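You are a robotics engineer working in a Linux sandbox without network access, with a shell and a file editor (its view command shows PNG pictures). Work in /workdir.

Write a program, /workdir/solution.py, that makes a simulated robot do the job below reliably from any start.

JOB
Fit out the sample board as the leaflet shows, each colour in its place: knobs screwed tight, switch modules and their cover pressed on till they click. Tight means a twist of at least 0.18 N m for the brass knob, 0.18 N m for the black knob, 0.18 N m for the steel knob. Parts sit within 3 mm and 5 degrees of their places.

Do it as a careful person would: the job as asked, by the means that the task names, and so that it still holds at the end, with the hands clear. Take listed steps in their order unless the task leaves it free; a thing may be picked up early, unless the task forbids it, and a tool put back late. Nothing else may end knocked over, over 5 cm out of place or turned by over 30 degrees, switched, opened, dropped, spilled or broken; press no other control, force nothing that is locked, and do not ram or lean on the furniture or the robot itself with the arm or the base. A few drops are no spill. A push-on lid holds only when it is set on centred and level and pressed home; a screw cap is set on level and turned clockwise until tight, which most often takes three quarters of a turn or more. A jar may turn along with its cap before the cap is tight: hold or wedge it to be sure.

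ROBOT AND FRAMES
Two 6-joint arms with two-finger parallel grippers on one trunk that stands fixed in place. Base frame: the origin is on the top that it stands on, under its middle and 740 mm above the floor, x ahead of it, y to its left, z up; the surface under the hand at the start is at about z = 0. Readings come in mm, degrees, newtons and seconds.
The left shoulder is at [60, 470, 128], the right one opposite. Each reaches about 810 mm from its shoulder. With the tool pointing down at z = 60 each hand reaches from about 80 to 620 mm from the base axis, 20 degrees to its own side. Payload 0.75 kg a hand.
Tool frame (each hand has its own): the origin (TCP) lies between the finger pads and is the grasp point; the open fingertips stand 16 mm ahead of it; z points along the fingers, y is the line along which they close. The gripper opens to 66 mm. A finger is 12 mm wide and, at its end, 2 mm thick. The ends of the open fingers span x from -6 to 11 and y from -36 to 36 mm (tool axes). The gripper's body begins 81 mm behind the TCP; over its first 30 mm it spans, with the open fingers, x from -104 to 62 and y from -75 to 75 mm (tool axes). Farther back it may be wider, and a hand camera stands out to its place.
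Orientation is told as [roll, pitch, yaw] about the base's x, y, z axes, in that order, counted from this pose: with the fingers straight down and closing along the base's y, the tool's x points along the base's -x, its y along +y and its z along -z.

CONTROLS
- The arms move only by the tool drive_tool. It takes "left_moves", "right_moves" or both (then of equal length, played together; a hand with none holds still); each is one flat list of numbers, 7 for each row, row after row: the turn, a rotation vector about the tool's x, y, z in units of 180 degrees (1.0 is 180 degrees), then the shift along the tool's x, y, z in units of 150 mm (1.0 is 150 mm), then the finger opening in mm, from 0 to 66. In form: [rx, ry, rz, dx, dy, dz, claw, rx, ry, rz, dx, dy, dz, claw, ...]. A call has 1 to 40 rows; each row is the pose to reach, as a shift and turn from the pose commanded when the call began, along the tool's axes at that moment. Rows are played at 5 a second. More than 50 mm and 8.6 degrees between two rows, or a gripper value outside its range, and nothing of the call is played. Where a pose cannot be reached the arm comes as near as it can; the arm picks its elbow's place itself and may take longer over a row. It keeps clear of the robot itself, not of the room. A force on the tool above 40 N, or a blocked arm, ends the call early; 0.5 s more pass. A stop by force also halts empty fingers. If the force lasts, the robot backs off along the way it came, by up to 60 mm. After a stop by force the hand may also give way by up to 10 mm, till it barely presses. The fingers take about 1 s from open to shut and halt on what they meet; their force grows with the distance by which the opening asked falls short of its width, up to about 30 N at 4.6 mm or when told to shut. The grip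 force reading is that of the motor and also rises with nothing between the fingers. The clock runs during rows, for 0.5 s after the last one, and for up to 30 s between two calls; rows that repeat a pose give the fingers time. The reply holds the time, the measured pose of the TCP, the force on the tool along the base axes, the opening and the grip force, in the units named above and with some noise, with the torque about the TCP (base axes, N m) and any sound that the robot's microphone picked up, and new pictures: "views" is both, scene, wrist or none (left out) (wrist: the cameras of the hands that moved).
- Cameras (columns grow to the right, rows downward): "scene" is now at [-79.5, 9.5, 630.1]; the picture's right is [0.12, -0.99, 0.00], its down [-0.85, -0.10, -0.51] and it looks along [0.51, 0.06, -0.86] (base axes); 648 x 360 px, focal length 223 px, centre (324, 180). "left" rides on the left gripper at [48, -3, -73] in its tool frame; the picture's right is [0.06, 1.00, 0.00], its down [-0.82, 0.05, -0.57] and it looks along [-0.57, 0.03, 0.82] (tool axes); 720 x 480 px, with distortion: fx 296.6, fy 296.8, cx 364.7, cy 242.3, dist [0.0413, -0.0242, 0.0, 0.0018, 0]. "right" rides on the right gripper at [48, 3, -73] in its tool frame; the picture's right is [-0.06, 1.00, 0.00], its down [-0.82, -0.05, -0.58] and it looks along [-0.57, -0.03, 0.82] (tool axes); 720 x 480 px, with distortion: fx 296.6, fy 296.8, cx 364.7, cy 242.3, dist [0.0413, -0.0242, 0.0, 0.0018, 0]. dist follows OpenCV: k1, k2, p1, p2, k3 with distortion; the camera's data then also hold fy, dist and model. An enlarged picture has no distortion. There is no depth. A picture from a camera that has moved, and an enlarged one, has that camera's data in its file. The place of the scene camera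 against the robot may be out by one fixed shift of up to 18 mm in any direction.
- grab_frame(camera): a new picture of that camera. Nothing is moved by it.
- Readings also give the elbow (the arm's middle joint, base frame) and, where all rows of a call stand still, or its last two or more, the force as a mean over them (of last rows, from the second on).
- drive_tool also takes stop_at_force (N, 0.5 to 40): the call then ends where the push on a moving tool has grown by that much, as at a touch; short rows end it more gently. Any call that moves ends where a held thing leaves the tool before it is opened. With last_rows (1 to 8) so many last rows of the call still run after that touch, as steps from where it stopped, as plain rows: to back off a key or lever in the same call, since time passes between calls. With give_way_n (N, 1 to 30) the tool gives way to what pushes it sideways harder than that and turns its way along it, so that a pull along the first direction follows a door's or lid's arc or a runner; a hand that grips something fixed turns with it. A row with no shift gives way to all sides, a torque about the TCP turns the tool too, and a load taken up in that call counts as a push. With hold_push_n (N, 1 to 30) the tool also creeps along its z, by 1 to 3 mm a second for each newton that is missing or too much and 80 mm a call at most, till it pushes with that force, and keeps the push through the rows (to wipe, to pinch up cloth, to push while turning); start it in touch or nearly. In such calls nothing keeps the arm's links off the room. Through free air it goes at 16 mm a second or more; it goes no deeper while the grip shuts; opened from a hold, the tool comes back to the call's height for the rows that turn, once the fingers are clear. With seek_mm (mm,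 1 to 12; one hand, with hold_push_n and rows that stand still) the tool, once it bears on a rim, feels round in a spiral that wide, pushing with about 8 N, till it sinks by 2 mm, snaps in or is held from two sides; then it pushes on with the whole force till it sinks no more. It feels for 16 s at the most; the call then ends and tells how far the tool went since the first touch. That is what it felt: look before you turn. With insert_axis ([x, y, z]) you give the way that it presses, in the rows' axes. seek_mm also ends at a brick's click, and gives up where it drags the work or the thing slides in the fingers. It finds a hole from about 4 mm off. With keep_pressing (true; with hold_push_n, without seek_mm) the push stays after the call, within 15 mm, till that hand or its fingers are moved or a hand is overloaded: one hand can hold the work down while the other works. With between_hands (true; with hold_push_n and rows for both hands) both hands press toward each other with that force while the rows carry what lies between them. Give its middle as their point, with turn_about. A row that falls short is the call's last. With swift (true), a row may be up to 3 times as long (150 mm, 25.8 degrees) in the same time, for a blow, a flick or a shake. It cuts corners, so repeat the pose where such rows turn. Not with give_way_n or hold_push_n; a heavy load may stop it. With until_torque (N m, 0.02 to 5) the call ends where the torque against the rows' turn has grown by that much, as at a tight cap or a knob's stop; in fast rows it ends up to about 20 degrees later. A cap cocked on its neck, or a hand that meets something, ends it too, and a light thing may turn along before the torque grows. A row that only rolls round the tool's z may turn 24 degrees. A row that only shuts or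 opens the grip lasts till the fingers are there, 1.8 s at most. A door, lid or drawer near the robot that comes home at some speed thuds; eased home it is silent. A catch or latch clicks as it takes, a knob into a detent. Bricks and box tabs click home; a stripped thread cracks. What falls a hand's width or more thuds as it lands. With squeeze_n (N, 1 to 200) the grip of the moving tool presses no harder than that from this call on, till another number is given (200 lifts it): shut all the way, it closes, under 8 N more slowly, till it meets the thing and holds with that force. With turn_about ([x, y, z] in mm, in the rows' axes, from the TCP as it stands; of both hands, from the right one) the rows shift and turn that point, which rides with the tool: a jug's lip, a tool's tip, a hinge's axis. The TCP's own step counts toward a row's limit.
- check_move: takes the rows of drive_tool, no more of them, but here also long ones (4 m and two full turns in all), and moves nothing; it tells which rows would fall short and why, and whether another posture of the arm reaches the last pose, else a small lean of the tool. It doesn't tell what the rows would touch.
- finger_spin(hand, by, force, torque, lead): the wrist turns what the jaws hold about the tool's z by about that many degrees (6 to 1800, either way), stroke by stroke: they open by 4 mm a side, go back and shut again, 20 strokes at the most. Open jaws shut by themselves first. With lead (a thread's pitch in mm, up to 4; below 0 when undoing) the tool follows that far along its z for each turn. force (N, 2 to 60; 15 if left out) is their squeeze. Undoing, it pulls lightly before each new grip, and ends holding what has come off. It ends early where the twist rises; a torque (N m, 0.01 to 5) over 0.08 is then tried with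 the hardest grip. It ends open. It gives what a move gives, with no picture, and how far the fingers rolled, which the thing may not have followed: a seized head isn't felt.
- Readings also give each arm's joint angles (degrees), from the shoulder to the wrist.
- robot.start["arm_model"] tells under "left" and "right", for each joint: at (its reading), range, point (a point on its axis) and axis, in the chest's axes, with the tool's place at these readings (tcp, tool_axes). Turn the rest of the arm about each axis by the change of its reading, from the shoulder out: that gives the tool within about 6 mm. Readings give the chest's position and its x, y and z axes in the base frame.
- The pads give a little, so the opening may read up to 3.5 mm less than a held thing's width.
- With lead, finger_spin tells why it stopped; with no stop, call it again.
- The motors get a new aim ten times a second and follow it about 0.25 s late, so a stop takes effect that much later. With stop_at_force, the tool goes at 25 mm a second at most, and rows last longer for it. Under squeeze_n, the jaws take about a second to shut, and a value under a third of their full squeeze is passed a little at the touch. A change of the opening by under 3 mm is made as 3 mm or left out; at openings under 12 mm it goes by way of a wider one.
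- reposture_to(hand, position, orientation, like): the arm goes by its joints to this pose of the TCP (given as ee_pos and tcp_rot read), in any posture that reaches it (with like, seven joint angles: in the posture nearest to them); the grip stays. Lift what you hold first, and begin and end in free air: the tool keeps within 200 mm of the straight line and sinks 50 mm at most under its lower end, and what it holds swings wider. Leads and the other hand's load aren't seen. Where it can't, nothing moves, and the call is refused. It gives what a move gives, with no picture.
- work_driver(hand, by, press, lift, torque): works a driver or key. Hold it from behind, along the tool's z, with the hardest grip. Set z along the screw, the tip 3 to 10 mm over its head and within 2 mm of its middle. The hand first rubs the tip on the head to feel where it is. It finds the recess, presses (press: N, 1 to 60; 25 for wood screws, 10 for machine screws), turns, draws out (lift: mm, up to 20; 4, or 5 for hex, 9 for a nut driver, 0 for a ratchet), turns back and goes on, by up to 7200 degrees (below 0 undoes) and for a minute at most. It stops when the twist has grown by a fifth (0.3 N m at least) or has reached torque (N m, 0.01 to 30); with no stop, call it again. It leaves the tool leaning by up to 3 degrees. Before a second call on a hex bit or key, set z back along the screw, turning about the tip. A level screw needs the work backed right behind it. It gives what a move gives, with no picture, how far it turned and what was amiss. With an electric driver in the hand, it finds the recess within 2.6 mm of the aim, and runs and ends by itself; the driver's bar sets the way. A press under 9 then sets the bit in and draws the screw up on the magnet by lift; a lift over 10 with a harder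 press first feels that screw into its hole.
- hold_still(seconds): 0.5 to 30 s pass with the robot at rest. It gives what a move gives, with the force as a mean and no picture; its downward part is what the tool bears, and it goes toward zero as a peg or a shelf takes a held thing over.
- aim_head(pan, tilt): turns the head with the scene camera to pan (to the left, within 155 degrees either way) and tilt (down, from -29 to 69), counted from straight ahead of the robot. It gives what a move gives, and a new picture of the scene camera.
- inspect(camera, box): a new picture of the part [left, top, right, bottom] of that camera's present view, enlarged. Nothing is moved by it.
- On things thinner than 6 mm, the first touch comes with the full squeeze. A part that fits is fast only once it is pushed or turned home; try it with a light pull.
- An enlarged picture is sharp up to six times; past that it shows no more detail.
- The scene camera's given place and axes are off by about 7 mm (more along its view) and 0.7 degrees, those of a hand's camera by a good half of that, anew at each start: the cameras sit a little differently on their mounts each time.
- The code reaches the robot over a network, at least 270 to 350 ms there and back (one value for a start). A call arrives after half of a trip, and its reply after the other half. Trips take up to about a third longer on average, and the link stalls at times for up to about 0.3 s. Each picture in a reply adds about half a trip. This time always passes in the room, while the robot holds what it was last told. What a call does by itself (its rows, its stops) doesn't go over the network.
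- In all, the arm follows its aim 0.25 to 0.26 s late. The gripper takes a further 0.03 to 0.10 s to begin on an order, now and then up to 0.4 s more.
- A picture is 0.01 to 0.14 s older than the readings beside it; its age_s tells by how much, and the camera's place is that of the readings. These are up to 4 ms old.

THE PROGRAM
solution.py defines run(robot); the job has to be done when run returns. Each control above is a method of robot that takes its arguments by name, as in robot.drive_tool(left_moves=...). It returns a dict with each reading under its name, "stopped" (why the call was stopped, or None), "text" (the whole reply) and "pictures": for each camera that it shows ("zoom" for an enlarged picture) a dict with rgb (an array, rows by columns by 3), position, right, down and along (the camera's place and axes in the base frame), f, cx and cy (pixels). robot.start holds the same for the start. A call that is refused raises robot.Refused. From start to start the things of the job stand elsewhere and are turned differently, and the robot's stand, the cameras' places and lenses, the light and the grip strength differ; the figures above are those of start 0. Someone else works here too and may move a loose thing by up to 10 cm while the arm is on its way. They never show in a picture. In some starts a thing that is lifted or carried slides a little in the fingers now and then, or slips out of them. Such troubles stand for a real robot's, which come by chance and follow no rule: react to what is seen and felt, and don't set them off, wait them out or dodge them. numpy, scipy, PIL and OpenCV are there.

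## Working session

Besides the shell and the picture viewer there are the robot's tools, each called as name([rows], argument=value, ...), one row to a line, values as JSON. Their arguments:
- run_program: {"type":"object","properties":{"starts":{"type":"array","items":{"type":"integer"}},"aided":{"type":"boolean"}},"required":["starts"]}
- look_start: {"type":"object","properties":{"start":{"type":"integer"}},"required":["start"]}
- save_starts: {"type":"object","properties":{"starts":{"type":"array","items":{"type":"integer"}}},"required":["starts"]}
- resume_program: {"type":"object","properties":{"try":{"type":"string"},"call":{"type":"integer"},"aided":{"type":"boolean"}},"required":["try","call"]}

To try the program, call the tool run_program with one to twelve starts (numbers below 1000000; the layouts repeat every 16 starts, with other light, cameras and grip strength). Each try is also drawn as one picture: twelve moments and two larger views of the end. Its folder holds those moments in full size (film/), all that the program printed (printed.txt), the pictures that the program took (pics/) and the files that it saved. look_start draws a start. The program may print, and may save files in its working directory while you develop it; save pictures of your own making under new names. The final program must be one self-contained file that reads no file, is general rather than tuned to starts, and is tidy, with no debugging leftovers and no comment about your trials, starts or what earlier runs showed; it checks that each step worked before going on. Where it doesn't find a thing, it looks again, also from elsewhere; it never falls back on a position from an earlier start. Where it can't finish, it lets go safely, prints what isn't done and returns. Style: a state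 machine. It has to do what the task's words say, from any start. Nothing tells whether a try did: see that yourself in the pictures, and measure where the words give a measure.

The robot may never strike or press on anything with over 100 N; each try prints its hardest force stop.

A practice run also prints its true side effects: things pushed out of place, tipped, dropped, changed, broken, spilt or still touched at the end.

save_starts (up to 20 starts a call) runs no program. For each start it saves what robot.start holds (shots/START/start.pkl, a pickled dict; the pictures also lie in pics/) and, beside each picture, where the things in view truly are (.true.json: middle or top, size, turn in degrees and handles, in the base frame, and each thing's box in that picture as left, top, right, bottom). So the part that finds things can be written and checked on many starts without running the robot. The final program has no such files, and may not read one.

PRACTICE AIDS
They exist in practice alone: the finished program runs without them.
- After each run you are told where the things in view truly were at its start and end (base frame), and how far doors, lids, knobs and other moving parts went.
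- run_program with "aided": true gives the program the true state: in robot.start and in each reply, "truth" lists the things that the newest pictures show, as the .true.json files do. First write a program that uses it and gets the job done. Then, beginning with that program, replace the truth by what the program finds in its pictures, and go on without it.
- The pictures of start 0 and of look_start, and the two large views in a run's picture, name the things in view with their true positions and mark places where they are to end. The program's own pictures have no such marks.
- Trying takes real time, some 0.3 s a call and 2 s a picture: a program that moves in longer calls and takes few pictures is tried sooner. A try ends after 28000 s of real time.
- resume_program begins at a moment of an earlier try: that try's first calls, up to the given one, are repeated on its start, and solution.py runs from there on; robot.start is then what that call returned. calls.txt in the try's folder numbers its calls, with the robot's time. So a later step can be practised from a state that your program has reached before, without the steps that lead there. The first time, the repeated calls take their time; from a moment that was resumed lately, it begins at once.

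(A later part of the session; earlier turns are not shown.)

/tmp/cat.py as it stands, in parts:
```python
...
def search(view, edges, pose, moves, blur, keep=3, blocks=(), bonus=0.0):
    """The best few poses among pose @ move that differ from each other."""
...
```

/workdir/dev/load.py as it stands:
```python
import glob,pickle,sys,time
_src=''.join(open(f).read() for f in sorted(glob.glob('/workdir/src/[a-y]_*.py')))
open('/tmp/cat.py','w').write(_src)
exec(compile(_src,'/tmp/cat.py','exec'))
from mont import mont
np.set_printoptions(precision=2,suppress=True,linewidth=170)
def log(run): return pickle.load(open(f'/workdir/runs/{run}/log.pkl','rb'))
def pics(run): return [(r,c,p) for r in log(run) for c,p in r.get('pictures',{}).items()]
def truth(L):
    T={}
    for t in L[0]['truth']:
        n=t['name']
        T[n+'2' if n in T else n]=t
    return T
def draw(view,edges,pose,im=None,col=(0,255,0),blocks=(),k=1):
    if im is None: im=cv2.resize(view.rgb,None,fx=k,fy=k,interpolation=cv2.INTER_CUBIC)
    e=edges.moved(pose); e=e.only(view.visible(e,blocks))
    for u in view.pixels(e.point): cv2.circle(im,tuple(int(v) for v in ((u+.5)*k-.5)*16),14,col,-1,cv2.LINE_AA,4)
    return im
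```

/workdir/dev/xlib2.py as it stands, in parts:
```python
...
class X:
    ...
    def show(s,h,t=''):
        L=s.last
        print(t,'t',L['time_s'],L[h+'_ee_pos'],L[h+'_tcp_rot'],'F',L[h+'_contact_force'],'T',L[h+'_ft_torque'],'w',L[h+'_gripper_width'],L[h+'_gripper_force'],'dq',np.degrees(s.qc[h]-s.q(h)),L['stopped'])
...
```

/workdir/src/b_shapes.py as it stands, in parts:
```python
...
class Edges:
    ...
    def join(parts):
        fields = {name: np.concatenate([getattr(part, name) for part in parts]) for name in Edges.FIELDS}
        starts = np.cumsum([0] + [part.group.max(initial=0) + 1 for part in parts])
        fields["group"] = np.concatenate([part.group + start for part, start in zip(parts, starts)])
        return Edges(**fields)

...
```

run_program(starts=[32,33,34,35,36,37,38,39,40,41,42,43], aided=true)

```text
start 32: the program ran to its end; ended at 1012 s after 554 calls; force stops 0; side effects: none; picture: runs/020_start32/film.png
truly, at the start (base frame, mm): marble sample middle [529.0, -302.0, 10.0], turned 63.0 degrees; granite sample middle [140.0, 41.0, 10.0], turned -173.0 degrees; limestone sample middle [177.0, -358.0, 10.0], turned -46.0 degrees; terrazzo sample middle [540.0, -432.0, 10.0], turned -75.0 degrees; blue door sample middle [130.0, 283.0, 9.0], turned 103.0 degrees; white door sample middle [446.0, 315.0, 9.0], turned -105.0 degrees; green door sample middle [264.0, 321.0, 9.0], turned -69.0 degrees; brass knob middle [253.0, 399.0, 13.0], turned -167.0 degrees; black knob middle [396.0, 456.0, 13.0], turned 111.0 degrees; steel knob middle [366.0, 398.0, 13.0], turned 176.0 degrees; switch module middle [289.0, -298.0, 14.0], turned 3.0 degrees; switch module middle [523.0, -132.0, 14.0], turned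 163.0 degrees; switch cover middle [403.0, -233.0, 5.0], turned 92.0 degrees; sample board middle [360.0, 35.0, 23.0], turned -90.0 degrees; leaflet middle [654.0, 35.0, 133.0], turned -90.0 degrees
truly, at the end (base frame, mm): marble sample middle [293.0, 161.0, 31.0], turned 90.0 degrees; granite sample middle [293.0, 75.0, 31.0], turned -180.0 degrees; limestone sample middle [294.0, -10.0, 31.0], turned -90.0 degrees; terrazzo sample middle [294.0, -95.0, 31.0], turned -90.0 degrees; blue door sample middle [400.0, 160.0, 30.0], turned -90.0 degrees; white door sample middle [400.0, 76.0, 30.0], turned -90.0 degrees; green door sample middle [400.0, -9.0, 30.0], turned -90.0 degrees; brass knob middle [379.0, 160.0, 52.0], turned -178.0 degrees; black knob middle [379.0, 75.0, 56.0], turned -90.0 degrees; steel knob middle [366.0, 398.0, 13.0], turned 176.0 degrees; switch module middle [289.0, -298.0, 14.0], turned 3.0 degrees; switch module middle [523.0, -132.0, 14.0], turned 163.0 degrees; switch cover middle [403.0, -233.0, 5.0], turned 92.0 degrees
set_down: the right arm was stopped: stopped in row 5 (right hand): the held thing left the tool; the commanded pose is now the measured one
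bring: the left arm was stopped: stopped in row 6 (left hand): the held thing left the tool; the commanded pose is now the measured one
check: the black knob does not sit in its place
choose: the black knob is not to be seen
choose: the black knob is not to be seen
Not done: black knob, steel knob, far switch module, near switch module, switch cover

start 33: the program ran to its end; ended at 1006 s after 513 calls; force stops 0; side effects: none; picture: runs/020_start33/film.png
truly, at the start (base frame, mm): marble sample middle [397.0, -199.0, 10.0], turned -50.0 degrees; granite sample middle [148.0, -32.0, 10.0], turned 162.0 degrees; limestone sample middle [209.0, -205.0, 10.0], turned -153.0 degrees; terrazzo sample middle [425.0, -354.0, 10.0], turned -59.0 degrees; blue door sample middle [345.0, 407.0, 9.0], turned 38.0 degrees; white door sample middle [103.0, 68.0, 9.0], turned 3.0 degrees; green door sample middle [307.0, 291.0, 9.0], turned -109.0 degrees; brass knob middle [562.0, 418.0, 13.0], turned -32.0 degrees; black knob middle [412.0, 247.0, 13.0], turned 76.0 degrees; steel knob middle [166.0, 295.0, 13.0], turned -97.0 degrees; switch module middle [473.0, -219.0, 14.0], turned 143.0 degrees; switch module middle [321.0, -235.0, 14.0], turned -145.0 degrees; switch cover middle [261.0, -350.0, 5.0], turned 169.0 degrees; sample board middle [360.0, 35.0, 23.0], turned -90.0 degrees; leaflet middle [604.0, 56.0, 133.0], turned -92.0 degrees
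truly, at the end (base frame, mm): marble sample middle [291.0, 161.0, 31.0], turned -89.0 degrees; granite sample middle [292.0, 76.0, 31.0], turned -179.0 degrees; limestone sample middle [293.0, -10.0, 31.0], turned -179.0 degrees; terrazzo sample middle [294.0, -95.0, 31.0], turned -89.0 degrees; blue door sample middle [397.0, 161.0, 30.0], turned -89.0 degrees; white door sample middle [397.0, 77.0, 30.0], turned -89.0 degrees; green door sample middle [399.0, -8.0, 30.0], turned -89.0 degrees; brass knob middle [377.0, 161.0, 52.0], turned -43.0 degrees; black knob middle [378.0, 76.0, 56.0], turned -84.0 degrees; steel knob middle [166.0, 295.0, 13.0], turned -97.0 degrees; switch module middle [473.0, -219.0, 14.0], turned 143.0 degrees; switch module middle [321.0, -235.0, 14.0], turned -145.0 degrees; switch cover middle [261.0, -350.0, 5.0], turned 169.0 degrees
check: the black knob does not sit in its place
choose: the black knob is not to be seen
choose: the black knob is not to be seen
Not done: black knob, steel knob, far switch module, near switch module, switch cover

start 34: the program ran to its end; ended at 960 s after 525 calls; force stops 0; side effects: none; picture: runs/020_start34/film.png
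truly, at the start (base frame, mm): marble sample middle [352.0, -368.0, 10.0], turned 107.0 degrees; granite sample middle [42.0, -97.0, 10.0], turned 146.0 degrees; limestone sample middle [54.0, -185.0, 10.0], turned 32.0 degrees; terrazzo sample middle [259.0, -484.0, 10.0], turned 23.0 degrees; blue door sample middle [83.0, 296.0, 9.0], turned 5.0 degrees; white door sample middle [325.0, 196.0, 9.0], turned -96.0 degrees; green door sample middle [211.0, 392.0, 9.0], turned -82.0 degrees; brass knob middle [425.0, 242.0, 13.0], turned 164.0 degrees; black knob middle [105.0, 196.0, 13.0], turned -109.0 degrees; steel knob middle [420.0, 99.0, 13.0], turned 176.0 degrees; switch module middle [412.0, -172.0, 14.0], turned -105.0 degrees; switch module middle [517.0, -477.0, 14.0], turned -130.0 degrees; switch cover middle [460.0, -360.0, 5.0], turned 87.0 degrees; sample board middle [260.0, -65.0, 23.0], turned -90.0 degrees; leaflet middle [554.0, -65.0, 133.0], turned -90.0 degrees
truly, at the end (base frame, mm): marble sample middle [190.0, 62.0, 31.0], turned 91.0 degrees; granite sample middle [191.0, -23.0, 31.0], turned -179.0 degrees; limestone sample middle [192.0, -107.0, 31.0], turned 1.0 degrees; terrazzo sample middle [194.0, -193.0, 31.0], turned 1.0 degrees; blue door sample middle [296.0, 64.0, 30.0], turned -89.0 degrees; white door sample middle [297.0, -21.0, 30.0], turned -89.0 degrees; green door sample middle [298.0, -106.0, 30.0], turned -89.0 degrees; brass knob middle [276.0, 63.0, 52.0], turned 137.0 degrees; black knob middle [277.0, -22.0, 56.0], turned 36.0 degrees; steel knob middle [420.0, 99.0, 13.0], turned 176.0 degrees; switch module middle [412.0, -172.0, 14.0], turned -105.0 degrees; switch module middle [517.0, -477.0,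 14.0], turned -130.0 degrees; switch cover middle [460.0, -360.0, 5.0], turned 87.0 degrees
check: the black knob does not sit in its place
approach: the black knob is not where it was
choose: the black knob is not to be seen
approach: the black knob is not where it was
approach: the black knob is not where it was
Not done: black knob, steel knob, far switch module, near switch module, switch cover

start 35: the program ran to its end; ended at 419 s after 277 calls; force stops 0; side effects: none; picture: runs/020_start35/film.png
truly, at the start (base frame, mm): marble sample middle [460.0, -344.0, 10.0], turned 71.0 degrees; granite sample middle [235.0, -469.0, 10.0], turned -176.0 degrees; limestone sample middle [122.0, -330.0, 10.0], turned -174.0 degrees; terrazzo sample middle [322.0, -429.0, 10.0], turned 47.0 degrees; blue door sample middle [50.0, 146.0, 9.0], turned 24.0 degrees; white door sample middle [437.0, 244.0, 9.0], turned -90.0 degrees; green door sample middle [374.0, 375.0, 9.0], turned -48.0 degrees; brass knob middle [215.0, 274.0, 13.0], turned -17.0 degrees; black knob middle [159.0, 215.0, 13.0], turned -48.0 degrees; steel knob middle [414.0, 141.0, 13.0], turned -86.0 degrees; switch module middle [296.0, -356.0, 14.0], turned 72.0 degrees; switch module middle [39.0, -228.0, 14.0], turned -30.0 degrees; switch cover middle [416.0, -148.0, 5.0], turned -179.0 degrees; sample board middle [260.0, -65.0, 23.0], turned -90.0 degrees; leaflet middle [554.0, -65.0, 133.0], turned -90.0 degrees
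truly, at the end (base frame, mm): marble sample middle [194.0, 60.0, 31.0], turned 180.0 degrees; granite sample middle [194.0, -25.0, 31.0], turned 180.0 degrees; limestone sample middle [194.0, -110.0, 31.0], turned 90.0 degrees; terrazzo sample middle [194.0, -195.0, 31.0], turned 90.0 degrees; blue door sample middle [50.0, 146.0, 9.0], turned 24.0 degrees; white door sample middle [437.0, 244.0, 9.0], turned -90.0 degrees; green door sample middle [374.0, 375.0, 9.0], turned -48.0 degrees; brass knob middle [215.0, 274.0, 13.0], turned -17.0 degrees; black knob middle [159.0, 215.0, 13.0], turned -48.0 degrees; steel knob middle [414.0, 141.0, 13.0], turned -86.0 degrees; switch module middle [296.0, -356.0, 14.0], turned 72.0 degrees; switch module middle [39.0, -228.0, 14.0], turned -30.0 degrees; switch cover middle [416.0, -148.0, 5.0], turned -179.0 degrees
choose: the blue door cannot be reached
choose: the blue door cannot be reached
choose: the blue door cannot be reached
choose: the blue door cannot be reached
choose: the blue door cannot be reached
choose: the blue door cannot be reached
choose: the blue door cannot be reached
choose: the blue door cannot be reached
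Not done: blue door, white door, green door, brass knob, black knob, steel knob, far switch module, near switch module, switch cover

start 36: the program ran to its end; ended at 1185 s after 618 calls; force stops 0; side effects: none; picture: runs/020_start36/film.png
truly, at the start (base frame, mm): marble sample middle [348.0, -282.0, 10.0], turned -9.0 degrees; granite sample middle [500.0, -295.0, 10.0], turned -111.0 degrees; limestone sample middle [356.0, -370.0, 10.0], turned 81.0 degrees; terrazzo sample middle [128.0, -229.0, 10.0], turned 102.0 degrees; blue door sample middle [131.0, 160.0, 9.0], turned 173.0 degrees; white door sample middle [393.0, 234.0, 9.0], turned -87.0 degrees; green door sample middle [362.0, 439.0, 9.0], turned -138.0 degrees; brass knob middle [534.0, 320.0, 13.0], turned -5.0 degrees; black knob middle [172.0, 268.0, 13.0], turned -110.0 degrees; steel knob middle [533.0, 276.0, 13.0], turned -2.0 degrees; switch module middle [412.0, -231.0, 14.0], turned 80.0 degrees; switch module middle [268.0, -335.0, 14.0], turned 6.0 degrees; switch cover middle [222.0, -495.0, 5.0], turned 147.0 degrees; sample board middle [310.0, -15.0, 23.0], turned -90.0 degrees; leaflet middle [587.0, 1.0, 133.0], turned -90.0 degrees
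truly, at the end (base frame, mm): marble sample middle [235.0, 113.0, 31.0], turned 2.0 degrees; granite sample middle [237.0, 27.0, 31.0], turned -88.0 degrees; limestone sample middle [241.0, -57.0, 31.0], turned 92.0 degrees; terrazzo sample middle [242.0, -142.0, 31.0], turned 92.0 degrees; blue door sample middle [341.0, 115.0, 30.0], turned -88.0 degrees; white door sample middle [343.0, 31.0, 30.0], turned -88.0 degrees; green door sample middle [346.0, -54.0, 30.0], turned -88.0 degrees; brass knob middle [321.0, 115.0, 52.0], turned -91.0 degrees; black knob middle [324.0, 30.0, 52.0], turned -118.0 degrees; steel knob middle [533.0, 276.0, 13.0], turned -2.0 degrees; switch module middle [324.0, -216.0, 14.0], turned 80.0 degrees; switch module middle [268.0, -335.0, 14.0], turned 6.0 degrees; switch cover middle [222.0, -495.0, 5.0], turned 147.0 degrees
check: the black knob does not sit in its place
choose: the black knob is not to be seen
choose: the black knob is not to be seen
Not done: black knob, steel knob, far switch module, near switch module, switch cover

start 37: the program ran to its end; ended at 588 s after 364 calls; force stops 0; side effects: none; picture: runs/020_start37/film.png
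truly, at the start (base frame, mm): marble sample middle [547.0, -396.0, 10.0], turned -73.0 degrees; granite sample middle [443.0, -214.0, 10.0], turned -103.0 degrees; limestone sample middle [118.0, -192.0, 10.0], turned 121.0 degrees; terrazzo sample middle [287.0, -231.0, 10.0], turned -75.0 degrees; blue door sample middle [142.0, 321.0, 9.0], turned -165.0 degrees; white door sample middle [421.0, 323.0, 9.0], turned -85.0 degrees; green door sample middle [270.0, 284.0, 9.0], turned -89.0 degrees; brass knob middle [519.0, 326.0, 13.0], turned -149.0 degrees; black knob middle [297.0, 382.0, 13.0], turned -115.0 degrees; steel knob middle [555.0, 413.0, 13.0], turned 105.0 degrees; switch module middle [343.0, -420.0, 14.0], turned 33.0 degrees; switch module middle [215.0, -295.0, 14.0], turned -156.0 degrees; switch cover middle [586.0, -243.0, 5.0], turned -158.0 degrees; sample board middle [360.0, 35.0, 23.0], turned -90.0 degrees; leaflet middle [624.0, 55.0, 133.0], turned -96.0 degrees
truly, at the end (base frame, mm): marble sample middle [294.0, 160.0, 31.0], turned -90.0 degrees; granite sample middle [294.0, 75.0, 31.0], turned 0.0 degrees; limestone sample middle [294.0, -10.0, 31.0], turned 90.0 degrees; terrazzo sample middle [294.0, -95.0, 31.0], turned -90.0 degrees; blue door sample middle [399.0, 161.0, 30.0], turned -90.0 degrees; white door sample middle [400.0, 75.0, 30.0], turned -90.0 degrees; green door sample middle [270.0, 284.0, 9.0], turned -89.0 degrees; brass knob middle [519.0, 326.0, 13.0], turned -149.0 degrees; black knob middle [297.0, 382.0, 13.0], turned -115.0 degrees; steel knob middle [555.0, 413.0, 13.0], turned 105.0 degrees; switch module middle [343.0, -420.0, 14.0], turned 33.0 degrees; switch module middle [215.0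, -295.0, 14.0], turned -156.0 degrees; switch cover middle [586.0, -243.0, 5.0], turned -158.0 degrees
choose: the green door cannot be reached
choose: the green door cannot be reached
choose: the green door cannot be reached
choose: the green door cannot be reached
choose: the green door cannot be reached
choose: the green door cannot be reached
choose: the green door cannot be reached
choose: the green door cannot be reached
Not done: green door, brass knob, black knob, steel knob, far switch module, near switch module, switch cover

start 38: the program ran to its end; ended at 842 s after 486 calls; force stops 0; side effects: none; picture: runs/020_start38/film.png
truly, at the start (base frame, mm): marble sample middle [141.0, -145.0, 10.0], turned 8.0 degrees; granite sample middle [287.0, -210.0, 10.0], turned 6.0 degrees; limestone sample middle [602.0, -277.0, 10.0], turned 165.0 degrees; terrazzo sample middle [374.0, -329.0, 10.0], turned 92.0 degrees; blue door sample middle [376.0, 304.0, 9.0], turned 62.0 degrees; white door sample middle [566.0, 301.0, 9.0], turned 160.0 degrees; green door sample middle [58.0, 247.0, 9.0], turned 138.0 degrees; brass knob middle [369.0, 441.0, 13.0], turned 2.0 degrees; black knob middle [468.0, 333.0, 13.0], turned -94.0 degrees; steel knob middle [275.0, 372.0, 13.0], turned -147.0 degrees; switch module middle [547.0, -372.0, 14.0], turned -12.0 degrees; switch module middle [506.0, -316.0, 14.0], turned -178.0 degrees; switch cover middle [159.0, -251.0, 5.0], turned 113.0 degrees; sample board middle [360.0, 35.0, 23.0], turned -90.0 degrees; leaflet middle [610.0, 8.0, 133.0], turned -84.0 degrees
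truly, at the end (base frame, mm): marble sample middle [294.0, 160.0, 31.0], turned 0.0 degrees; limestone sample middle [294.0, -10.0, 31.0], turned 90.0 degrees; terrazzo sample middle [294.0, -95.0, 31.0], turned 90.0 degrees; blue door sample middle [399.0, 161.0, 30.0], turned -90.0 degrees; white door sample middle [292.0, 77.0, 50.0], turned 90.0 degrees; green door sample middle [58.0, 247.0, 9.0], turned 138.0 degrees; brass knob middle [369.0, 441.0, 13.0], turned 2.0 degrees; black knob middle [468.0, 333.0, 13.0], turned -94.0 degrees; steel knob middle [275.0, 372.0, 13.0], turned -147.0 degrees; switch module middle [547.0, -372.0, 14.0], turned -12.0 degrees; switch module middle [506.0, -316.0, 14.0], turned -178.0 degrees; switch cover middle [159.0, -251.0, 5.0], turned 113.0 degrees
choose: the white door cannot be reached
insert: the white door is not as it should be between the fingers
set_down: the white door is not as it should be between the fingers
set_down: the white door is not as it should be between the fingers
set_down: the white door is not as it should be between the fingers
set_down: the white door is not as it should be between the fingers
set_down: the white door is not as it should be between the fingers
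set_down: the white door is not as it should be between the fingers
set_down: the white door is not as it should be between the fingers
set_down: the white door is not as it should be between the fingers
set_down: the white door is not as it should be between the fingers
set_down: the white door is not as it should be between the fingers
set_down: the white door is not as it should be between the fingers
set_down: the white door is not as it should be between the fingers
set_down: the white door is not as it should be between the fingers
set_down: the white door is not as it should be between the fingers
set_down: the white door is not as it should be between the fingers
set_down: the white door is not as it should be between the fingers
set_down: the white door is not as it should be between the fingers
Not done: white door, green door, brass knob, black knob, steel knob, far switch module, near switch module, switch cover

start 39: the program ran to its end; ended at 1022 s after 563 calls; force stops 0; side effects: none; picture: runs/020_start39/film.png
truly, at the start (base frame, mm): marble sample middle [216.0, -418.0, 10.0], turned 6.0 degrees; granite sample middle [376.0, -322.0, 10.0], turned -40.0 degrees; limestone sample middle [168.0, -80.0, 10.0], turned -165.0 degrees; terrazzo sample middle [190.0, -236.0, 10.0], turned 7.0 degrees; blue door sample middle [233.0, 244.0, 9.0], turned -170.0 degrees; white door sample middle [437.0, 210.0, 9.0], turned -163.0 degrees; green door sample middle [517.0, 378.0, 9.0], turned -67.0 degrees; brass knob middle [319.0, 287.0, 13.0], turned 69.0 degrees; black knob middle [537.0, 274.0, 13.0], turned -89.0 degrees; steel knob middle [252.0, 365.0, 13.0], turned -124.0 degrees; switch module middle [105.0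, -322.0, 14.0], turned 142.0 degrees; switch module middle [344.0, -425.0, 14.0], turned -147.0 degrees; switch cover middle [524.0, -367.0, 5.0], turned 121.0 degrees; sample board middle [360.0, -65.0, 23.0], turned -90.0 degrees; leaflet middle [601.0, -63.0, 133.0], turned -92.0 degrees
truly, at the end (base frame, mm): marble sample middle [291.0, 60.0, 31.0], turned 0.0 degrees; granite sample middle [293.0, -25.0, 31.0], turned 0.0 degrees; limestone sample middle [293.0, -110.0, 31.0], turned -180.0 degrees; terrazzo sample middle [293.0, -195.0, 31.0], turned 0.0 degrees; blue door sample middle [398.0, 60.0, 30.0], turned -90.0 degrees; white door sample middle [398.0, -25.0, 30.0], turned -90.0 degrees; green door sample middle [399.0, -110.0, 30.0], turned -90.0 degrees; brass knob middle [378.0, 61.0, 52.0], turned 61.0 degrees; black knob middle [378.0, -24.0, 56.0], turned 179.0 degrees; steel knob middle [252.0, 365.0, 13.0], turned -124.0 degrees; switch module middle [105.0, -322.0, 14.0], turned 142.0 degrees; switch module middle [344.0, -425.0, 14.0], turned -147.0 degrees; switch cover middle [524.0, -367.0, 5.0], turned 121.0 degrees
take: the left arm was stopped: stopped in row 6 (left hand): the held thing left the tool; the commanded pose is now the measured one
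check: the black knob does not sit in its place
choose: the black knob is not to be seen
choose: the black knob is not to be seen
Not done: black knob, steel knob, far switch module, near switch module, switch cover

start 40: the program ran to its end; ended at 1588 s after 817 calls; force stops 0; side effects: none; picture: runs/020_start40/film.png
truly, at the start (base frame, mm): marble sample middle [582.0, -359.0, 10.0], turned -117.0 degrees; granite sample middle [168.0, -304.0, 10.0], turned 58.0 degrees; limestone sample middle [338.0, -261.0, 10.0], turned 42.0 degrees; terrazzo sample middle [365.0, -478.0, 10.0], turned 177.0 degrees; blue door sample middle [240.0, 247.0, 9.0], turned 56.0 degrees; white door sample middle [365.0, 285.0, 9.0], turned -86.0 degrees; green door sample middle [359.0, 444.0, 9.0], turned 175.0 degrees; brass knob middle [313.0, 352.0, 13.0], turned 51.0 degrees; black knob middle [466.0, 298.0, 13.0], turned -69.0 degrees; steel knob middle [186.0, 354.0, 13.0], turned -21.0 degrees; switch module middle [425.0, -237.0, 14.0], turned -22.0 degrees; switch module middle [459.0, -171.0, 14.0], turned 0.0 degrees; switch cover middle [230.0, -419.0, 5.0], turned -88.0 degrees; sample board middle [310.0, -15.0, 23.0], turned -90.0 degrees; leaflet middle [600.0, 2.0, 133.0], turned -90.0 degrees
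truly, at the end (base frame, mm): marble sample middle [242.0, 110.0, 31.0], turned -90.0 degrees; granite sample middle [242.0, 25.0, 31.0], turned 90.0 degrees; limestone sample middle [243.0, -59.0, 31.0], turned 0.0 degrees; terrazzo sample middle [244.0, -145.0, 31.0], turned -179.0 degrees; blue door sample middle [348.0, 111.0, 30.0], turned -90.0 degrees; white door sample middle [348.0, 26.0, 30.0], turned -90.0 degrees; green door sample middle [349.0, -59.0, 30.0], turned -90.0 degrees; brass knob middle [328.0, 111.0, 52.0], turned 44.0 degrees; black knob middle [329.0, 26.0, 52.0], turned -103.0 degrees; steel knob middle [329.0, -59.0, 52.0], turned 96.0 degrees; switch module middle [368.0, -144.0, 32.0], turned -90.0 degrees; switch module middle [331.0, -144.0, 32.0], turned 91.0 degrees; switch cover middle [350.0, -144.0, 32.0], turned -90.0 degrees
The sample board is fitted out.

start 41: the program ran to its end; ended at 604 s after 324 calls; force stops 0; side effects: none; picture: runs/020_start41/film.png
truly, at the start (base frame, mm): marble sample middle [159.0, -28.0, 10.0], turned -58.0 degrees; granite sample middle [72.0, -285.0, 10.0], turned 40.0 degrees; limestone sample middle [486.0, -342.0, 10.0], turned 95.0 degrees; terrazzo sample middle [464.0, -491.0, 10.0], turned -28.0 degrees; blue door sample middle [302.0, 275.0, 9.0], turned 14.0 degrees; white door sample middle [520.0, 270.0, 9.0], turned 111.0 degrees; green door sample middle [482.0, 424.0, 9.0], turned 144.0 degrees; brass knob middle [394.0, 397.0, 13.0], turned -37.0 degrees; black knob middle [532.0, 185.0, 13.0], turned 166.0 degrees; steel knob middle [201.0, 59.0, 13.0], turned 89.0 degrees; switch module middle [225.0, -444.0, 14.0], turned -130.0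 degrees; switch module middle [576.0, -357.0, 14.0], turned -51.0 degrees; switch cover middle [181.0, -293.0, 5.0], turned 168.0 degrees; sample board middle [360.0, -15.0, 23.0], turned -90.0 degrees; leaflet middle [636.0, -61.0, 133.0], turned -91.0 degrees
truly, at the end (base frame, mm): marble sample middle [293.0, 110.0, 31.0], turned -90.0 degrees; granite sample middle [294.0, 25.0, 31.0], turned 0.0 degrees; limestone sample middle [294.0, -60.0, 31.0], turned -180.0 degrees; terrazzo sample middle [294.0, -145.0, 31.0], turned 0.0 degrees; blue door sample middle [400.0, 110.0, 30.0], turned -90.0 degrees; white door sample middle [400.0, 25.0, 30.0], turned -90.0 degrees; green door sample middle [347.0, -19.0, 46.0], turned 2.0 degrees; brass knob middle [394.0, 397.0, 13.0], turned -37.0 degrees; black knob middle [532.0, 185.0, 13.0], turned 166.0 degrees; steel knob middle [201.0, 59.0, 13.0], turned 89.0 degrees; switch module middle [225.0, -444.0, 14.0], turned -130.0 degrees; switch module middle [576.0, -357.0, 14.0], turned -51.0 degrees; switch cover middle [181.0, -293.0, 5.0], turned 168.0 degrees
bring: the right arm was stopped: stopped in row 17 (right hand): the held thing left the tool; the commanded pose is now the measured one
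choose: the green door is not to be seen
choose: the green door is not to be seen
Not done: green door, brass knob, black knob, steel knob, far switch module, near switch module, switch cover

start 42: the program ran to its end; ended at 218 s after 121 calls; force stops 0; side effects: none; picture: runs/020_start42/film.png
truly, at the start (base frame, mm): marble sample middle [491.0, -463.0, 10.0], turned 14.0 degrees; granite sample middle [352.0, -334.0, 10.0], turned -143.0 degrees; limestone sample middle [134.0, -167.0, 10.0], turned -162.0 degrees; terrazzo sample middle [137.0, -278.0, 10.0], turned -73.0 degrees; blue door sample middle [416.0, 421.0, 9.0], turned 117.0 degrees; white door sample middle [377.0, 287.0, 9.0], turned 15.0 degrees; green door sample middle [79.0, 197.0, 9.0], turned -94.0 degrees; brass knob middle [231.0, 349.0, 13.0], turned -119.0 degrees; black knob middle [274.0, 245.0, 13.0], turned 149.0 degrees; steel knob middle [266.0, 472.0, 13.0], turned 90.0 degrees; switch module middle [277.0, -318.0, 14.0], turned 73.0 degrees; switch module middle [257.0, -379.0, 14.0], turned -116.0 degrees; switch cover middle [467.0, -316.0, 5.0], turned -58.0 degrees; sample board middle [310.0, -15.0, 23.0], turned -90.0 degrees; leaflet middle [565.0, -19.0, 133.0], turned -96.0 degrees
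truly, at the end (base frame, mm): marble sample middle [297.0, -18.0, 37.0], turned 0.0 degrees; granite sample middle [352.0, -334.0, 10.0], turned -143.0 degrees; limestone sample middle [134.0, -167.0, 10.0], turned -162.0 degrees; terrazzo sample middle [137.0, -278.0, 10.0], turned -73.0 degrees; blue door sample middle [416.0, 421.0, 9.0], turned 117.0 degrees; white door sample middle [377.0, 287.0, 9.0], turned 15.0 degrees; green door sample middle [79.0, 197.0, 9.0], turned -94.0 degrees; brass knob middle [231.0, 349.0, 13.0], turned -119.0 degrees; black knob middle [274.0, 245.0, 13.0], turned 149.0 degrees; steel knob middle [266.0, 472.0, 13.0], turned 90.0 degrees; switch module middle [277.0, -318.0, 14.0], turned 73.0 degrees; switch module middle [257.0, -379.0, 14.0], turned -116.0 degrees; switch cover middle [467.0, -316.0, 5.0], turned -58.0 degrees
take: the fingers do not get down beside the marble sample
choose: the marble sample is not to be seen
choose: the marble sample is not to be seen
Not done: marble sample, granite sample, limestone sample, terrazzo sample, blue door, white door, green door, brass knob, black knob, steel knob, far switch module, near switch module, switch cover

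start 43: the program ran to its end; ended at 1824 s after 941 calls; force stops 0; side effects: none; picture: runs/020_start43/film.png
truly, at the start (base frame, mm): marble sample middle [357.0, -321.0, 10.0], turned -17.0 degrees; granite sample middle [82.0, -307.0, 10.0], turned 155.0 degrees; limestone sample middle [268.0, -441.0, 10.0], turned 119.0 degrees; terrazzo sample middle [183.0, -268.0, 10.0], turned -73.0 degrees; blue door sample middle [215.0, 301.0, 9.0], turned -155.0 degrees; white door sample middle [376.0, 236.0, 9.0], turned -109.0 degrees; green door sample middle [134.0, 139.0, 9.0], turned -141.0 degrees; brass knob middle [280.0, 389.0, 13.0], turned 177.0 degrees; black knob middle [237.0, 173.0, 13.0], turned 78.0 degrees; steel knob middle [510.0, 274.0, 13.0], turned -160.0 degrees; switch module middle [256.0, -338.0, 14.0], turned 174.0 degrees; switch module middle [540.0, -408.0, 14.0], turned -50.0 degrees; switch cover middle [648.0, -450.0, 5.0], turned -81.0 degrees; sample board middle [360.0, -65.0, 23.0], turned -90.0 degrees; leaflet middle [632.0, -88.0, 133.0], turned -95.0 degrees
truly, at the end (base frame, mm): marble sample middle [291.0, 59.0, 31.0], turned 0.0 degrees; granite sample middle [292.0, -26.0, 31.0], turned 90.0 degrees; limestone sample middle [293.0, -110.0, 31.0], turned 90.0 degrees; terrazzo sample middle [293.0, -195.0, 31.0], turned -89.0 degrees; blue door sample middle [398.0, 60.0, 30.0], turned -90.0 degrees; white door sample middle [398.0, -24.0, 30.0], turned -90.0 degrees; green door sample middle [398.0, -109.0, 30.0], turned -90.0 degrees; brass knob middle [377.0, 60.0, 52.0], turned 167.0 degrees; black knob middle [378.0, -25.0, 52.0], turned 160.0 degrees; steel knob middle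 [379.0, -110.0, 52.0], turned -79.0 degrees; switch module middle [381.0, -195.0, 32.0], turned 90.0 degrees; switch module middle [418.0, -195.0, 32.0], turned -90.0 degrees; switch cover middle [399.0, -195.0, 32.0], turned -89.0 degrees
approach: the marble sample is not where it was
bring: the right arm was stopped: stopped in row 10 (right hand): the held thing left the tool; the commanded pose is now the measured one
take: the left arm was stopped: stopped in row 6 (left hand): the held thing left the tool; the commanded pose is now the measured one
The sample board is fitted out.
```

```bash
cd /workdir; grep -h "sits.*knob" runs/020_*/trace.txt | cut -c1-120 | awk '{print $1,$4,$6,$7,$8,$9,$10,$11,$12,$13,$14}' | column -t | head -60; for s in 32 33 34 36 39; do grep -B1 "SETBACK check" runs/020_start$s/trace.txt | head -1 | cut -c1-5; done
```

```text
 528 
 487 
 458 
 592 
 537 bash: column: command not found
```

```bash
cd /workdir; grep -h " pull " runs/020_*/trace.txt | cut -c1-100 | head -50; grep -h "twists" runs/020_*/trace.txt | cut -c12-150
```

```text
 380   672   pull 2.00 43.46 0.10 0.10 [1.7, -0.5, -11.4]
 522   973   pull 2.00 42.53 0.01 0.09 [3.1, -2.6, -9.0]
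 362   689   pull 2.00 43.52 0.14 -0.00 [0.2, -1.0, -12.0]
 481   965   pull 2.00 42.22 -0.22 0.06 [0.9, -0.9, -12.0]
 341   584   pull 2.00 42.83 0.00 0.13 [0.4, -3.3, -11.5]
 452   835   pull 2.00 44.25 0.10 0.07 [0.2, -0.3, -13.9]
 374   664   pull 2.00 43.33 -0.02 0.05 [-0.2, -1.2, -12.6]
 500   942   pull 2.00 43.39 0.31 0.08 [1.2, 1.4, -13.6]
 386   668   pull 2.00 44.72 0.20 0.10 [-0.5, -1.3, -13.2]
 530   984   pull 2.00 42.69 0.00 0.04 [2.8, 4.3, -4.9]
 531   986   pull 3.50 42.69 0.09 0.04 [2.2, 5.3, -9.7]
 352   613   pull 2.00 43.47 -0.11 0.07 [2.5, -1.7, -9.8]
 468   875   pull 2.00 42.55 0.00 0.07 [0.2, -0.3, -13.4]
 604  1173   pull 2.00 43.64 0.10 0.06 [-0.1, 2.3, -10.1]
 432   747   pull 2.00 43.01 0.04 0.08 [-0.7, -1.9, -12.8]
 569  1051   pull 2.00 42.60 0.21 0.05 [3.5, 2.0, -9.9]
 709  1370   pull 2.00 43.03 0.21 0.07 [0.8, 0.8, -13.5]
  twists [0.09 0.14 0.13 0.14 0.18 0.20 0.20 0.23 0.26 0.28] 0.08 [0.13 -0.17 -0.80]
  twists [0.09 0.13 0.13 0.16 0.20 0.16 0.21 0.22 0.23 0.27 0.12 0.24 0.20 0.18] 0.07 [0.86 -0.82 0.15]
  twists [0.10 0.12 0.19 0.18 0.14 0.20 0.23 0.23 0.22] 0.06 [0.66 -0.23 0.63]
  twists [0.11 0.16 0.18 0.17 0.16 0.19 0.23 0.23 0.19 0.29] 0.04 [1.03 -0.30 0.52]
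  twists [0.09 0.10 0.19 0.21 0.18 0.17 0.12 0.15 0.20 0.25 0.17 0.26 0.29] 0.05 [0.00 0.17 0.70]
  twists [0.13 0.19 0.22 0.20 0.17 0.14 0.15 0.11 0.14 0.16 0.20 0.19 0.24 0.26] 0.04 [-1.61 0.56 -1.57]
  twists [0.07 0.15 0.10 0.14 0.17 0.19 0.16 0.24 0.25 0.28] 0.05 [0.41 -0.40 -1.02]
  twists [0.13 0.12 0.15 0.17 0.19 0.23 0.21 0.29] 0.05 [-0.91 0.07 -2.18]
  twists [0.10 0.14 0.15 0.20 0.19 0.25 0.27 0.23] 0.06 [-0.36 -0.41 -0.57]
  twists [0.15 0.20 0.21 0.22 0.23 0.24 0.25 0.23] 0.08 [-0.30 -0.49 -0.76]
  twists [0.13 0.16 0.19 0.18 0.16 0.20 0.23 0.25 0.25 0.28] 0.06 [0.06 -0.12 1.86]
  twists [0.20 0.27 0.26 0.29] 0.04 [-0.31 0.18 -0.09]
```

```bash
cd /workdir; nproc; for s in 32 35 40 42 43; do stat -c '%y %n' runs/020_start$s/{solution.py,trace.txt,film.png} | cut -c12-19,36-; done; stat -c '%y' solution.py; grep -h "sits.*knob" runs/020_*/trace.txt | cut -c1-5,18-120; python3 dev/show.py 020_start32 528; cp /tmp/show.png /tmp/a.png; python3 dev/show.py 020_start36 592; python3 -c "
import cv2,numpy as np
cv2.imwrite('/tmp/show.png',np.hstack([cv2.imread('/tmp/a.png'),cv2.imread('/tmp/show.png')]))"
```

```text
2
15:15:21 runs/020_start32/solution.py
15:32:28 runs/020_start32/trace.txt
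00:00:00 runs/020_start32/film.png
15:15:41 runs/020_start35/solution.py
15:22:58 runs/020_start35/trace.txt
00:00:00 runs/020_start35/film.png
15:15:29 runs/020_start40/solution.py
15:45:25 runs/020_start40/trace.txt
00:00:00 runs/020_start40/film.png
15:15:41 runs/020_start42/solution.py
15:19:26 runs/020_start42/trace.txt
00:00:00 runs/020_start42/film.png
15:15:31 runs/020_start43/solution.py
15:47:36 runs/020_start43/trace.txt
00:00:00 runs/020_start43/film.png
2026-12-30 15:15:05.310501617 +0000
 386  brass knob [-0.06 0.21 0.80 0.16 -0.14 -0.00] 0.76 0.56 45
 467  brass knob [0.20 -0.17 -0.26 0.10 0.11 0.00] 0.98 0.72 59
 528  black knob [2.36 -0.68 5.37 0.35 1.32 -0.00] 0.63 0.59 37
 368  brass knob [0.18 -0.30 0.78 0.41 -0.16 -0.00] 0.83 0.59 49
 456  brass knob [-0.27 -0.09 0.16 0.09 0.15 -0.00] 0.95 0.76 56
 487  black knob [2.04 -1.29 5.58 0.75 1.46 -0.00] 0.76 0.75 44
 347  brass knob [0.38 0.02 0.45 0.21 -0.07 -0.00] 0.83 0.71 48
 426  brass knob [0.24 -0.23 -0.53 0.20 0.39 0.00] 0.91 0.72 53
 458  black knob [2.08 -1.48 6.41 0.94 1.37 -0.00] 0.84 0.83 48
 380  brass knob [0.11 0.15 0.22 0.16 -0.17 -0.00] 0.78 0.61 46
 474  brass knob [0.27 -0.19 -0.33 0.22 0.27 0.00] 0.97 0.72 57
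 506  black knob [1.72 -1.01 6.22 0.71 1.20 -0.00] 0.73 0.70 43
 592  black knob [-1.49 0.56 3.92 -0.48 -1.30 -0.00] 0.64 0.62 37
 392  brass knob [0.31 0.28 0.78 0.08 0.03 -0.00] 0.76 0.57 45
 481  brass knob [-0.01 0.14 -0.54 0.04 0.14 0.00] 0.95 0.74 56
 537  black knob [0.27 2.22 5.41 -1.47 0.23 -0.00] 0.76 0.74 44
 358  brass knob [0.19 -0.07 0.78 0.15 0.03 -0.00] 0.76 0.67 45
 443  brass knob [0.39 -0.42 -0.27 0.32 0.43 0.00] 0.95 0.82 56
 474  black knob [0.15 0.05 0.31 0.10 0.12 -0.00] 0.59 0.57 35
 548  black knob [0.45 -0.07 -0.09 -0.01 0.24 0.00] 0.73 0.60 44
 610  steel knob [0.22 0.24 1.67 -0.06 0.08 -0.00] 0.80 0.57 47
 682  steel knob [-0.46 -0.80 1.95 1.28 -0.61 -0.00] 0.81 0.63 48
 438  brass knob [0.16 0.43 0.36 0.25 -0.14 -0.00] 0.85 0.69 50
 518  brass knob [0.29 0.08 -0.35 0.17 0.21 0.00] 0.95 0.80 56
 575  black knob [-0.03 -0.17 -0.08 -0.07 0.13 0.00] 0.67 0.52 40
 656  black knob [0.19 0.05 0.03 0.06 -0.08 -0.00] 0.78 0.63 47
 715  steel knob [-0.24 -0.06 -1.44 0.53 -0.47 0.00] 0.82 0.59 49
 792  steel knob [-0.27 -0.27 0.17 -0.30 -0.01 -0.00] 0.88 0.74 53
```

View /tmp/show.png

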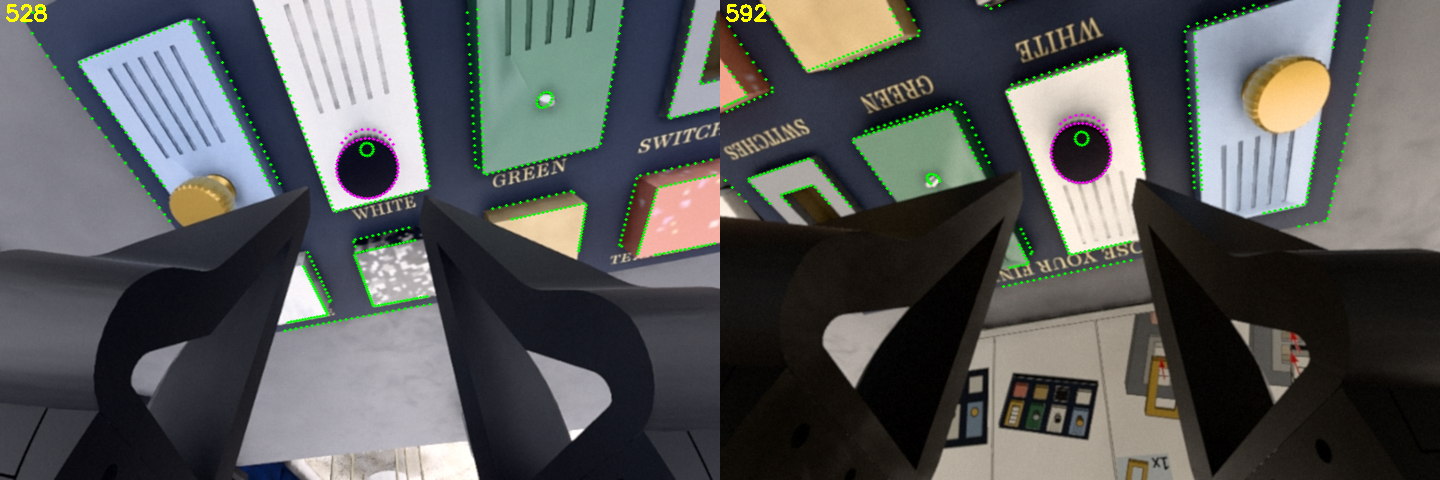

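```bash
cd /workdir; cat > dev/slips.py <<'P'
import sys,glob,pickle,numpy as np
np.set_printoptions(precision=1,suppress=True,linewidth=200)
for d in sorted(sum((glob.glob(f'/workdir/runs/{a}*') for a in sys.argv[1:]),[])):
    try: L=pickle.load(open(d+'/log.pkl','rb'))
    except OSError: continue
    C=L['calls']; T=open(d+'/trace.txt').read().split('\n')
    for i,c in enumerate(C):
        if c.get('stopped') and 'left the tool' in c['stopped']:
            side='left' if '(left' in c['stopped'] else 'right'
            st=[l for l in T if 'STATE' in l and int(l[:4])<c['n']][-1]; name=' '.join(st.split()[4:])
            g=[l for l in T if '  grip ' in l and int(l[:4])<c['n']][-1]; gi=[x for x in C if x['n']==int(g[:4])][0]
            key=name.replace('far ','').replace('near ','')
            after=next(([(np.array(t['centre']),round(t['yaw']),round(t.get('tilt',-1))) for t in x['truth'] if key in t['name']] for x in C[i+1:] if any(key in t['name'] for t in x.get('truth') or [])),None)
            print(d[-11:],c['n'],st.split()[3],name,'| since grip %.1fs'%(c['time_s']-gi['time_s']),c['stopped'][11:17],'of',len(c['args'][side+'_moves'])//7,'moved',np.array(c[side+'_ee_pos'])-gi[side+'_ee_pos'],'at',np.array(c[side+'_ee_pos']),'->',after,c.get('heard'))
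P
python3 dev/slips.py 020 012; python3 - <<'P'
import glob,re
for d in sorted(glob.glob('/workdir/runs/020*')):
    T=open(d+'/trace.txt').read().split('\n'); st=''
    for l in T:
        if 'STATE' in l: st=l[17:]
        m=re.search(r'change \[(.*?)\] (\S+)',l)
        if m:
            v=[float(x) for x in m.group(1).split()]
            if (max(map(abs,v))>2 or float(m.group(2))<0.6) and 'start38' not in d: print(d[-7:],l[:4],st,m.group(1),m.group(2))
P
```

```text
/012_start0 90 bring marble sample | since grip 6.3s row 5  of 21 moved [ 5.2  4.  77.6] at [163.7 -52.2  97. ] -> None None
020_start32 70 set_down marble sample | since grip 6.4s row 5  of 31 moved [-9.3 15.8 71.5] at [ 519.6 -289.2   96.1] -> [(array([ 524., -307.,   10.]), 64, 0)] None
020_start32 481 bring black knob | since grip 5.8s row 6  of 29 moved [  3.1 -10.3  83.2] at [400.  446.6 113.1] -> [(array([396., 457.,  13.]), 110, 0)] None
020_start39 285 take green door | since grip 1.9s row 6  of 6 moved [-0.5 -0.8 24.8] at [517.4 376.2  47.6] -> [(array([517., 379.,   9.]), -66, 0)] None
020_start41 296 bring green door | since grip 8.9s row 17 of 29 moved [ 67.3 -50.5  24.6] at [363.3 -22.7  87.3] -> [(array([347., -19.,  46.]), 2, 12)] None
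020_start43 87 bring marble sample | since grip 6.8s row 10 of 33 moved [30.6 90.  64.5] at [ 401.5 -308.7   90.5] -> [(array([ 395., -348.,   10.]), -10, 0)] None
020_start43 332 take green door | since grip 1.8s row 6  of 6 moved [ 0.1 -0.9 24.2] at [127.9 135.4  53.6] -> [(array([135., 138.,   9.]), -141, 0)] None
start33   96 bring marble sample -0.40 -0.00 -2.42 -0.01 1.47 0.11 0.96
start33  291 set_down green door -0.54 0.01 -5.61 0.02 1.94 0.12 0.95
start34  439 take black knob 3.74 -0.08 -6.87 0.05 0.81 -0.00 0.92
start35   73 bring marble sample -1.72 -0.05 -7.39 -0.00 7.30 -0.16 1.00
start36  487 take black knob 4.05 -0.01 -7.86 0.01 1.17 0.00 0.92
start39  100 take granite sample 0.32 -0.05 2.02 -0.07 -0.23 -0.14 0.73
start39  518 take black knob 2.54 -0.11 -5.68 -0.04 0.79 0.00 0.93
start40  788 bring switch cover -0.34 -0.04 -3.23 -0.07 1.80 -0.23 0.89
start41   73 bring marble sample -0.49 0.01 -2.83 -0.04 2.06 0.07 0.94
```

```bash
cd /workdir; grep -v "settle\|travel" runs/020_start38/trace.txt | grep -A32 "SETBACK choose" | head -64 | cut -c1-170; grep -B22 -m1 SETBACK runs/020_start42/trace.txt | cut -c1-150
```

```text
 312   539 SETBACK choose the white door cannot be reached
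 312   539 STATE recover white door
 324   557 survey board [360.79 34.75 0.45 0.00 0.02 0.22] 0.86
 324   557    white door ([566.60 301.55 -109.36] 1.45)
 324   557    green door ([59.09 246.89 -131.39] 1.40)
 324   557    brass knob ([369.18 440.17 -0.01] 1.43)
 324   557    black knob ([468.21 332.93 0.02] 1.40)
 324   557    steel knob ([275.17 371.40 -0.01] 1.45)
 324   557    far switch module ([507.45 -315.40 91.86] 1.45)
 324   557    near switch module ([548.74 -371.47 78.05] 1.33)
 324   557    switch cover ([162.14 -253.00 23.17] 1.41)
 324   557 STATE choose white door
 325   557 CHOOSE white door left 32.23 180 (0 20) 66.00 [294.31 159.49 41.00 -0.00 -0.00 -179.78]
 325   557 STATE approach white door
 328   570   see white door [-0.56 0.59 0.16 -0.03 -0.14 -0.08] 0.99 0.99 121
 331   573   see white door [-0.20 0.24 0.16 -0.10 -0.08 -0.05] 1.00 1.00 122
 331   573 STATE take white door
 338   586   grip 55.00 32.80
 341   589   held [2.50 -0.03 -0.23 0.05 -20.31 -0.11] change [-0.12 -0.03 -0.22 0.03 -0.11 -0.12] 0.89 0.88 109
 341   589 STATE set_down white door
 345   605   held [2.50 0.00 -0.21 0.08 -20.17 -0.08] change [0.01 0.04 0.02 0.04 0.14 0.03] 0.88 0.86 107
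 345   605   board [-0.49 0.16 0.87 -0.08 -0.13 0.11] 0.89 171 [0.20 0.12 0.21 0.10 0.12 0.08]
 347   610   set down [-0.33 -0.12 -0.05 -0.05 0.19 0.38]
 351   617 STATE choose white door
 352   617 CHOOSE white door left 2.99 0 (0 0) 66.00 False
 352   617 STATE approach white door
 355   621   see white door [-0.45 -0.14 1.44 -0.07 -0.09 -0.05] 0.89 0.87 108
 358   625   see white door [-0.36 -0.05 -0.18 -0.02 -0.30 0.05] 0.87 0.86 106
 358   625 STATE take white door
 361   631   grip 55.00 32.80
 364   634   held [-0.02 0.00 1.94 0.06 -0.07 -0.15] change [-0.14 0.00 -0.20 0.06 -0.20 -0.15] 0.84 0.83 103
 364   634 STATE bring white door
 367   643   held [0.00 -0.00 1.97 0.11 -0.09 -0.17] change [0.02 -0.01 0.03 0.04 -0.03 -0.02] 0.85 0.84 104
  71   132   held [-0.83 -0.05 0.59 0.05 0.18 -0.07] change [-0.08 -0.05 -0.12 0.05 0.01 -0.07] 1.00 0.97 98
  71   132 STATE set_down marble sample
  71   132   travel right short -2.00 3 0 130
  75   144   held [-0.84 -0.04 0.55 0.05 0.16 -0.04] change [-0.01 0.01 -0.04 0.00 -0.02 0.03] 1.00 0.91 98
  75   144   board [0.01 0.16 0.26 0.07 0.11 -0.05] 0.96 215 [0.04 0.05 0.06 0.04 0.05 0.02]
  76   147    settle 0 [-0.14 0.14 0.18 0.07 0.08 0.05] [0.02 0.02 -0.01 -0.11 0.01 0.10]
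  77   149   set down [-0.71 -0.41 -0.01 -0.33 0.27 0.15]
  81   156 STATE choose marble sample
  81   156   travel right short -24.03 1 0 0
  83   161 CHOOSE marble sample left 0.00 0 (0 0) 66.00 False
  83   161 STATE approach marble sample
  83   161   travel left short -19.90 1 0 0
  86   169   see marble sample [-0.70 0.28 1.07 0.01 0.12 0.03] 1.00 0.98 98
  89   173   see marble sample [0.21 -0.10 -0.37 0.10 0.02 0.02] 1.00 0.95 98
  89   173 STATE take marble sample
  90   175    settle 0 [-0.37 -0.22 1.48 -0.07 0.08 0.06] [0.00 0.07 0.15 0.11 -0.20 0.05]
  91   178    settle 0 [0.19 0.58 1.78 -0.17 0.07 -0.01] [-0.10 0.32 -0.25 0.14 0.05 -0.13]
  92   179    settle 1 [0.13 0.90 -1.55 0.12 0.19 -0.01] [-0.10 -0.07 -0.17 0.12 0.05 -0.13]
  93   181    settle 2 [0.18 -0.21 2.37 -0.17 0.07 -0.01] [-0.06 0.16 0.16 0.14 -0.20 -0.10]
  94   182    settle 3 [0.12 0.83 -1.94 -0.07 -0.02 -0.10] [-0.05 0.16 -0.67 0.01 0.58 -0.15]
  95   184    settle 4 [-0.38 1.63 -2.56 0.42 0.21 -0.11] [-0.04 -0.17 -0.19 0.00 -0.11 -0.15]
  95   184    settle 0 [-0.38 1.63 -2.56 0.42 0.21 -0.11] [-0.04 -0.17 -0.19 0.00 -0.11 -0.15]
  95   184 SETBACK take the fingers do not get down beside the marble sample
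```

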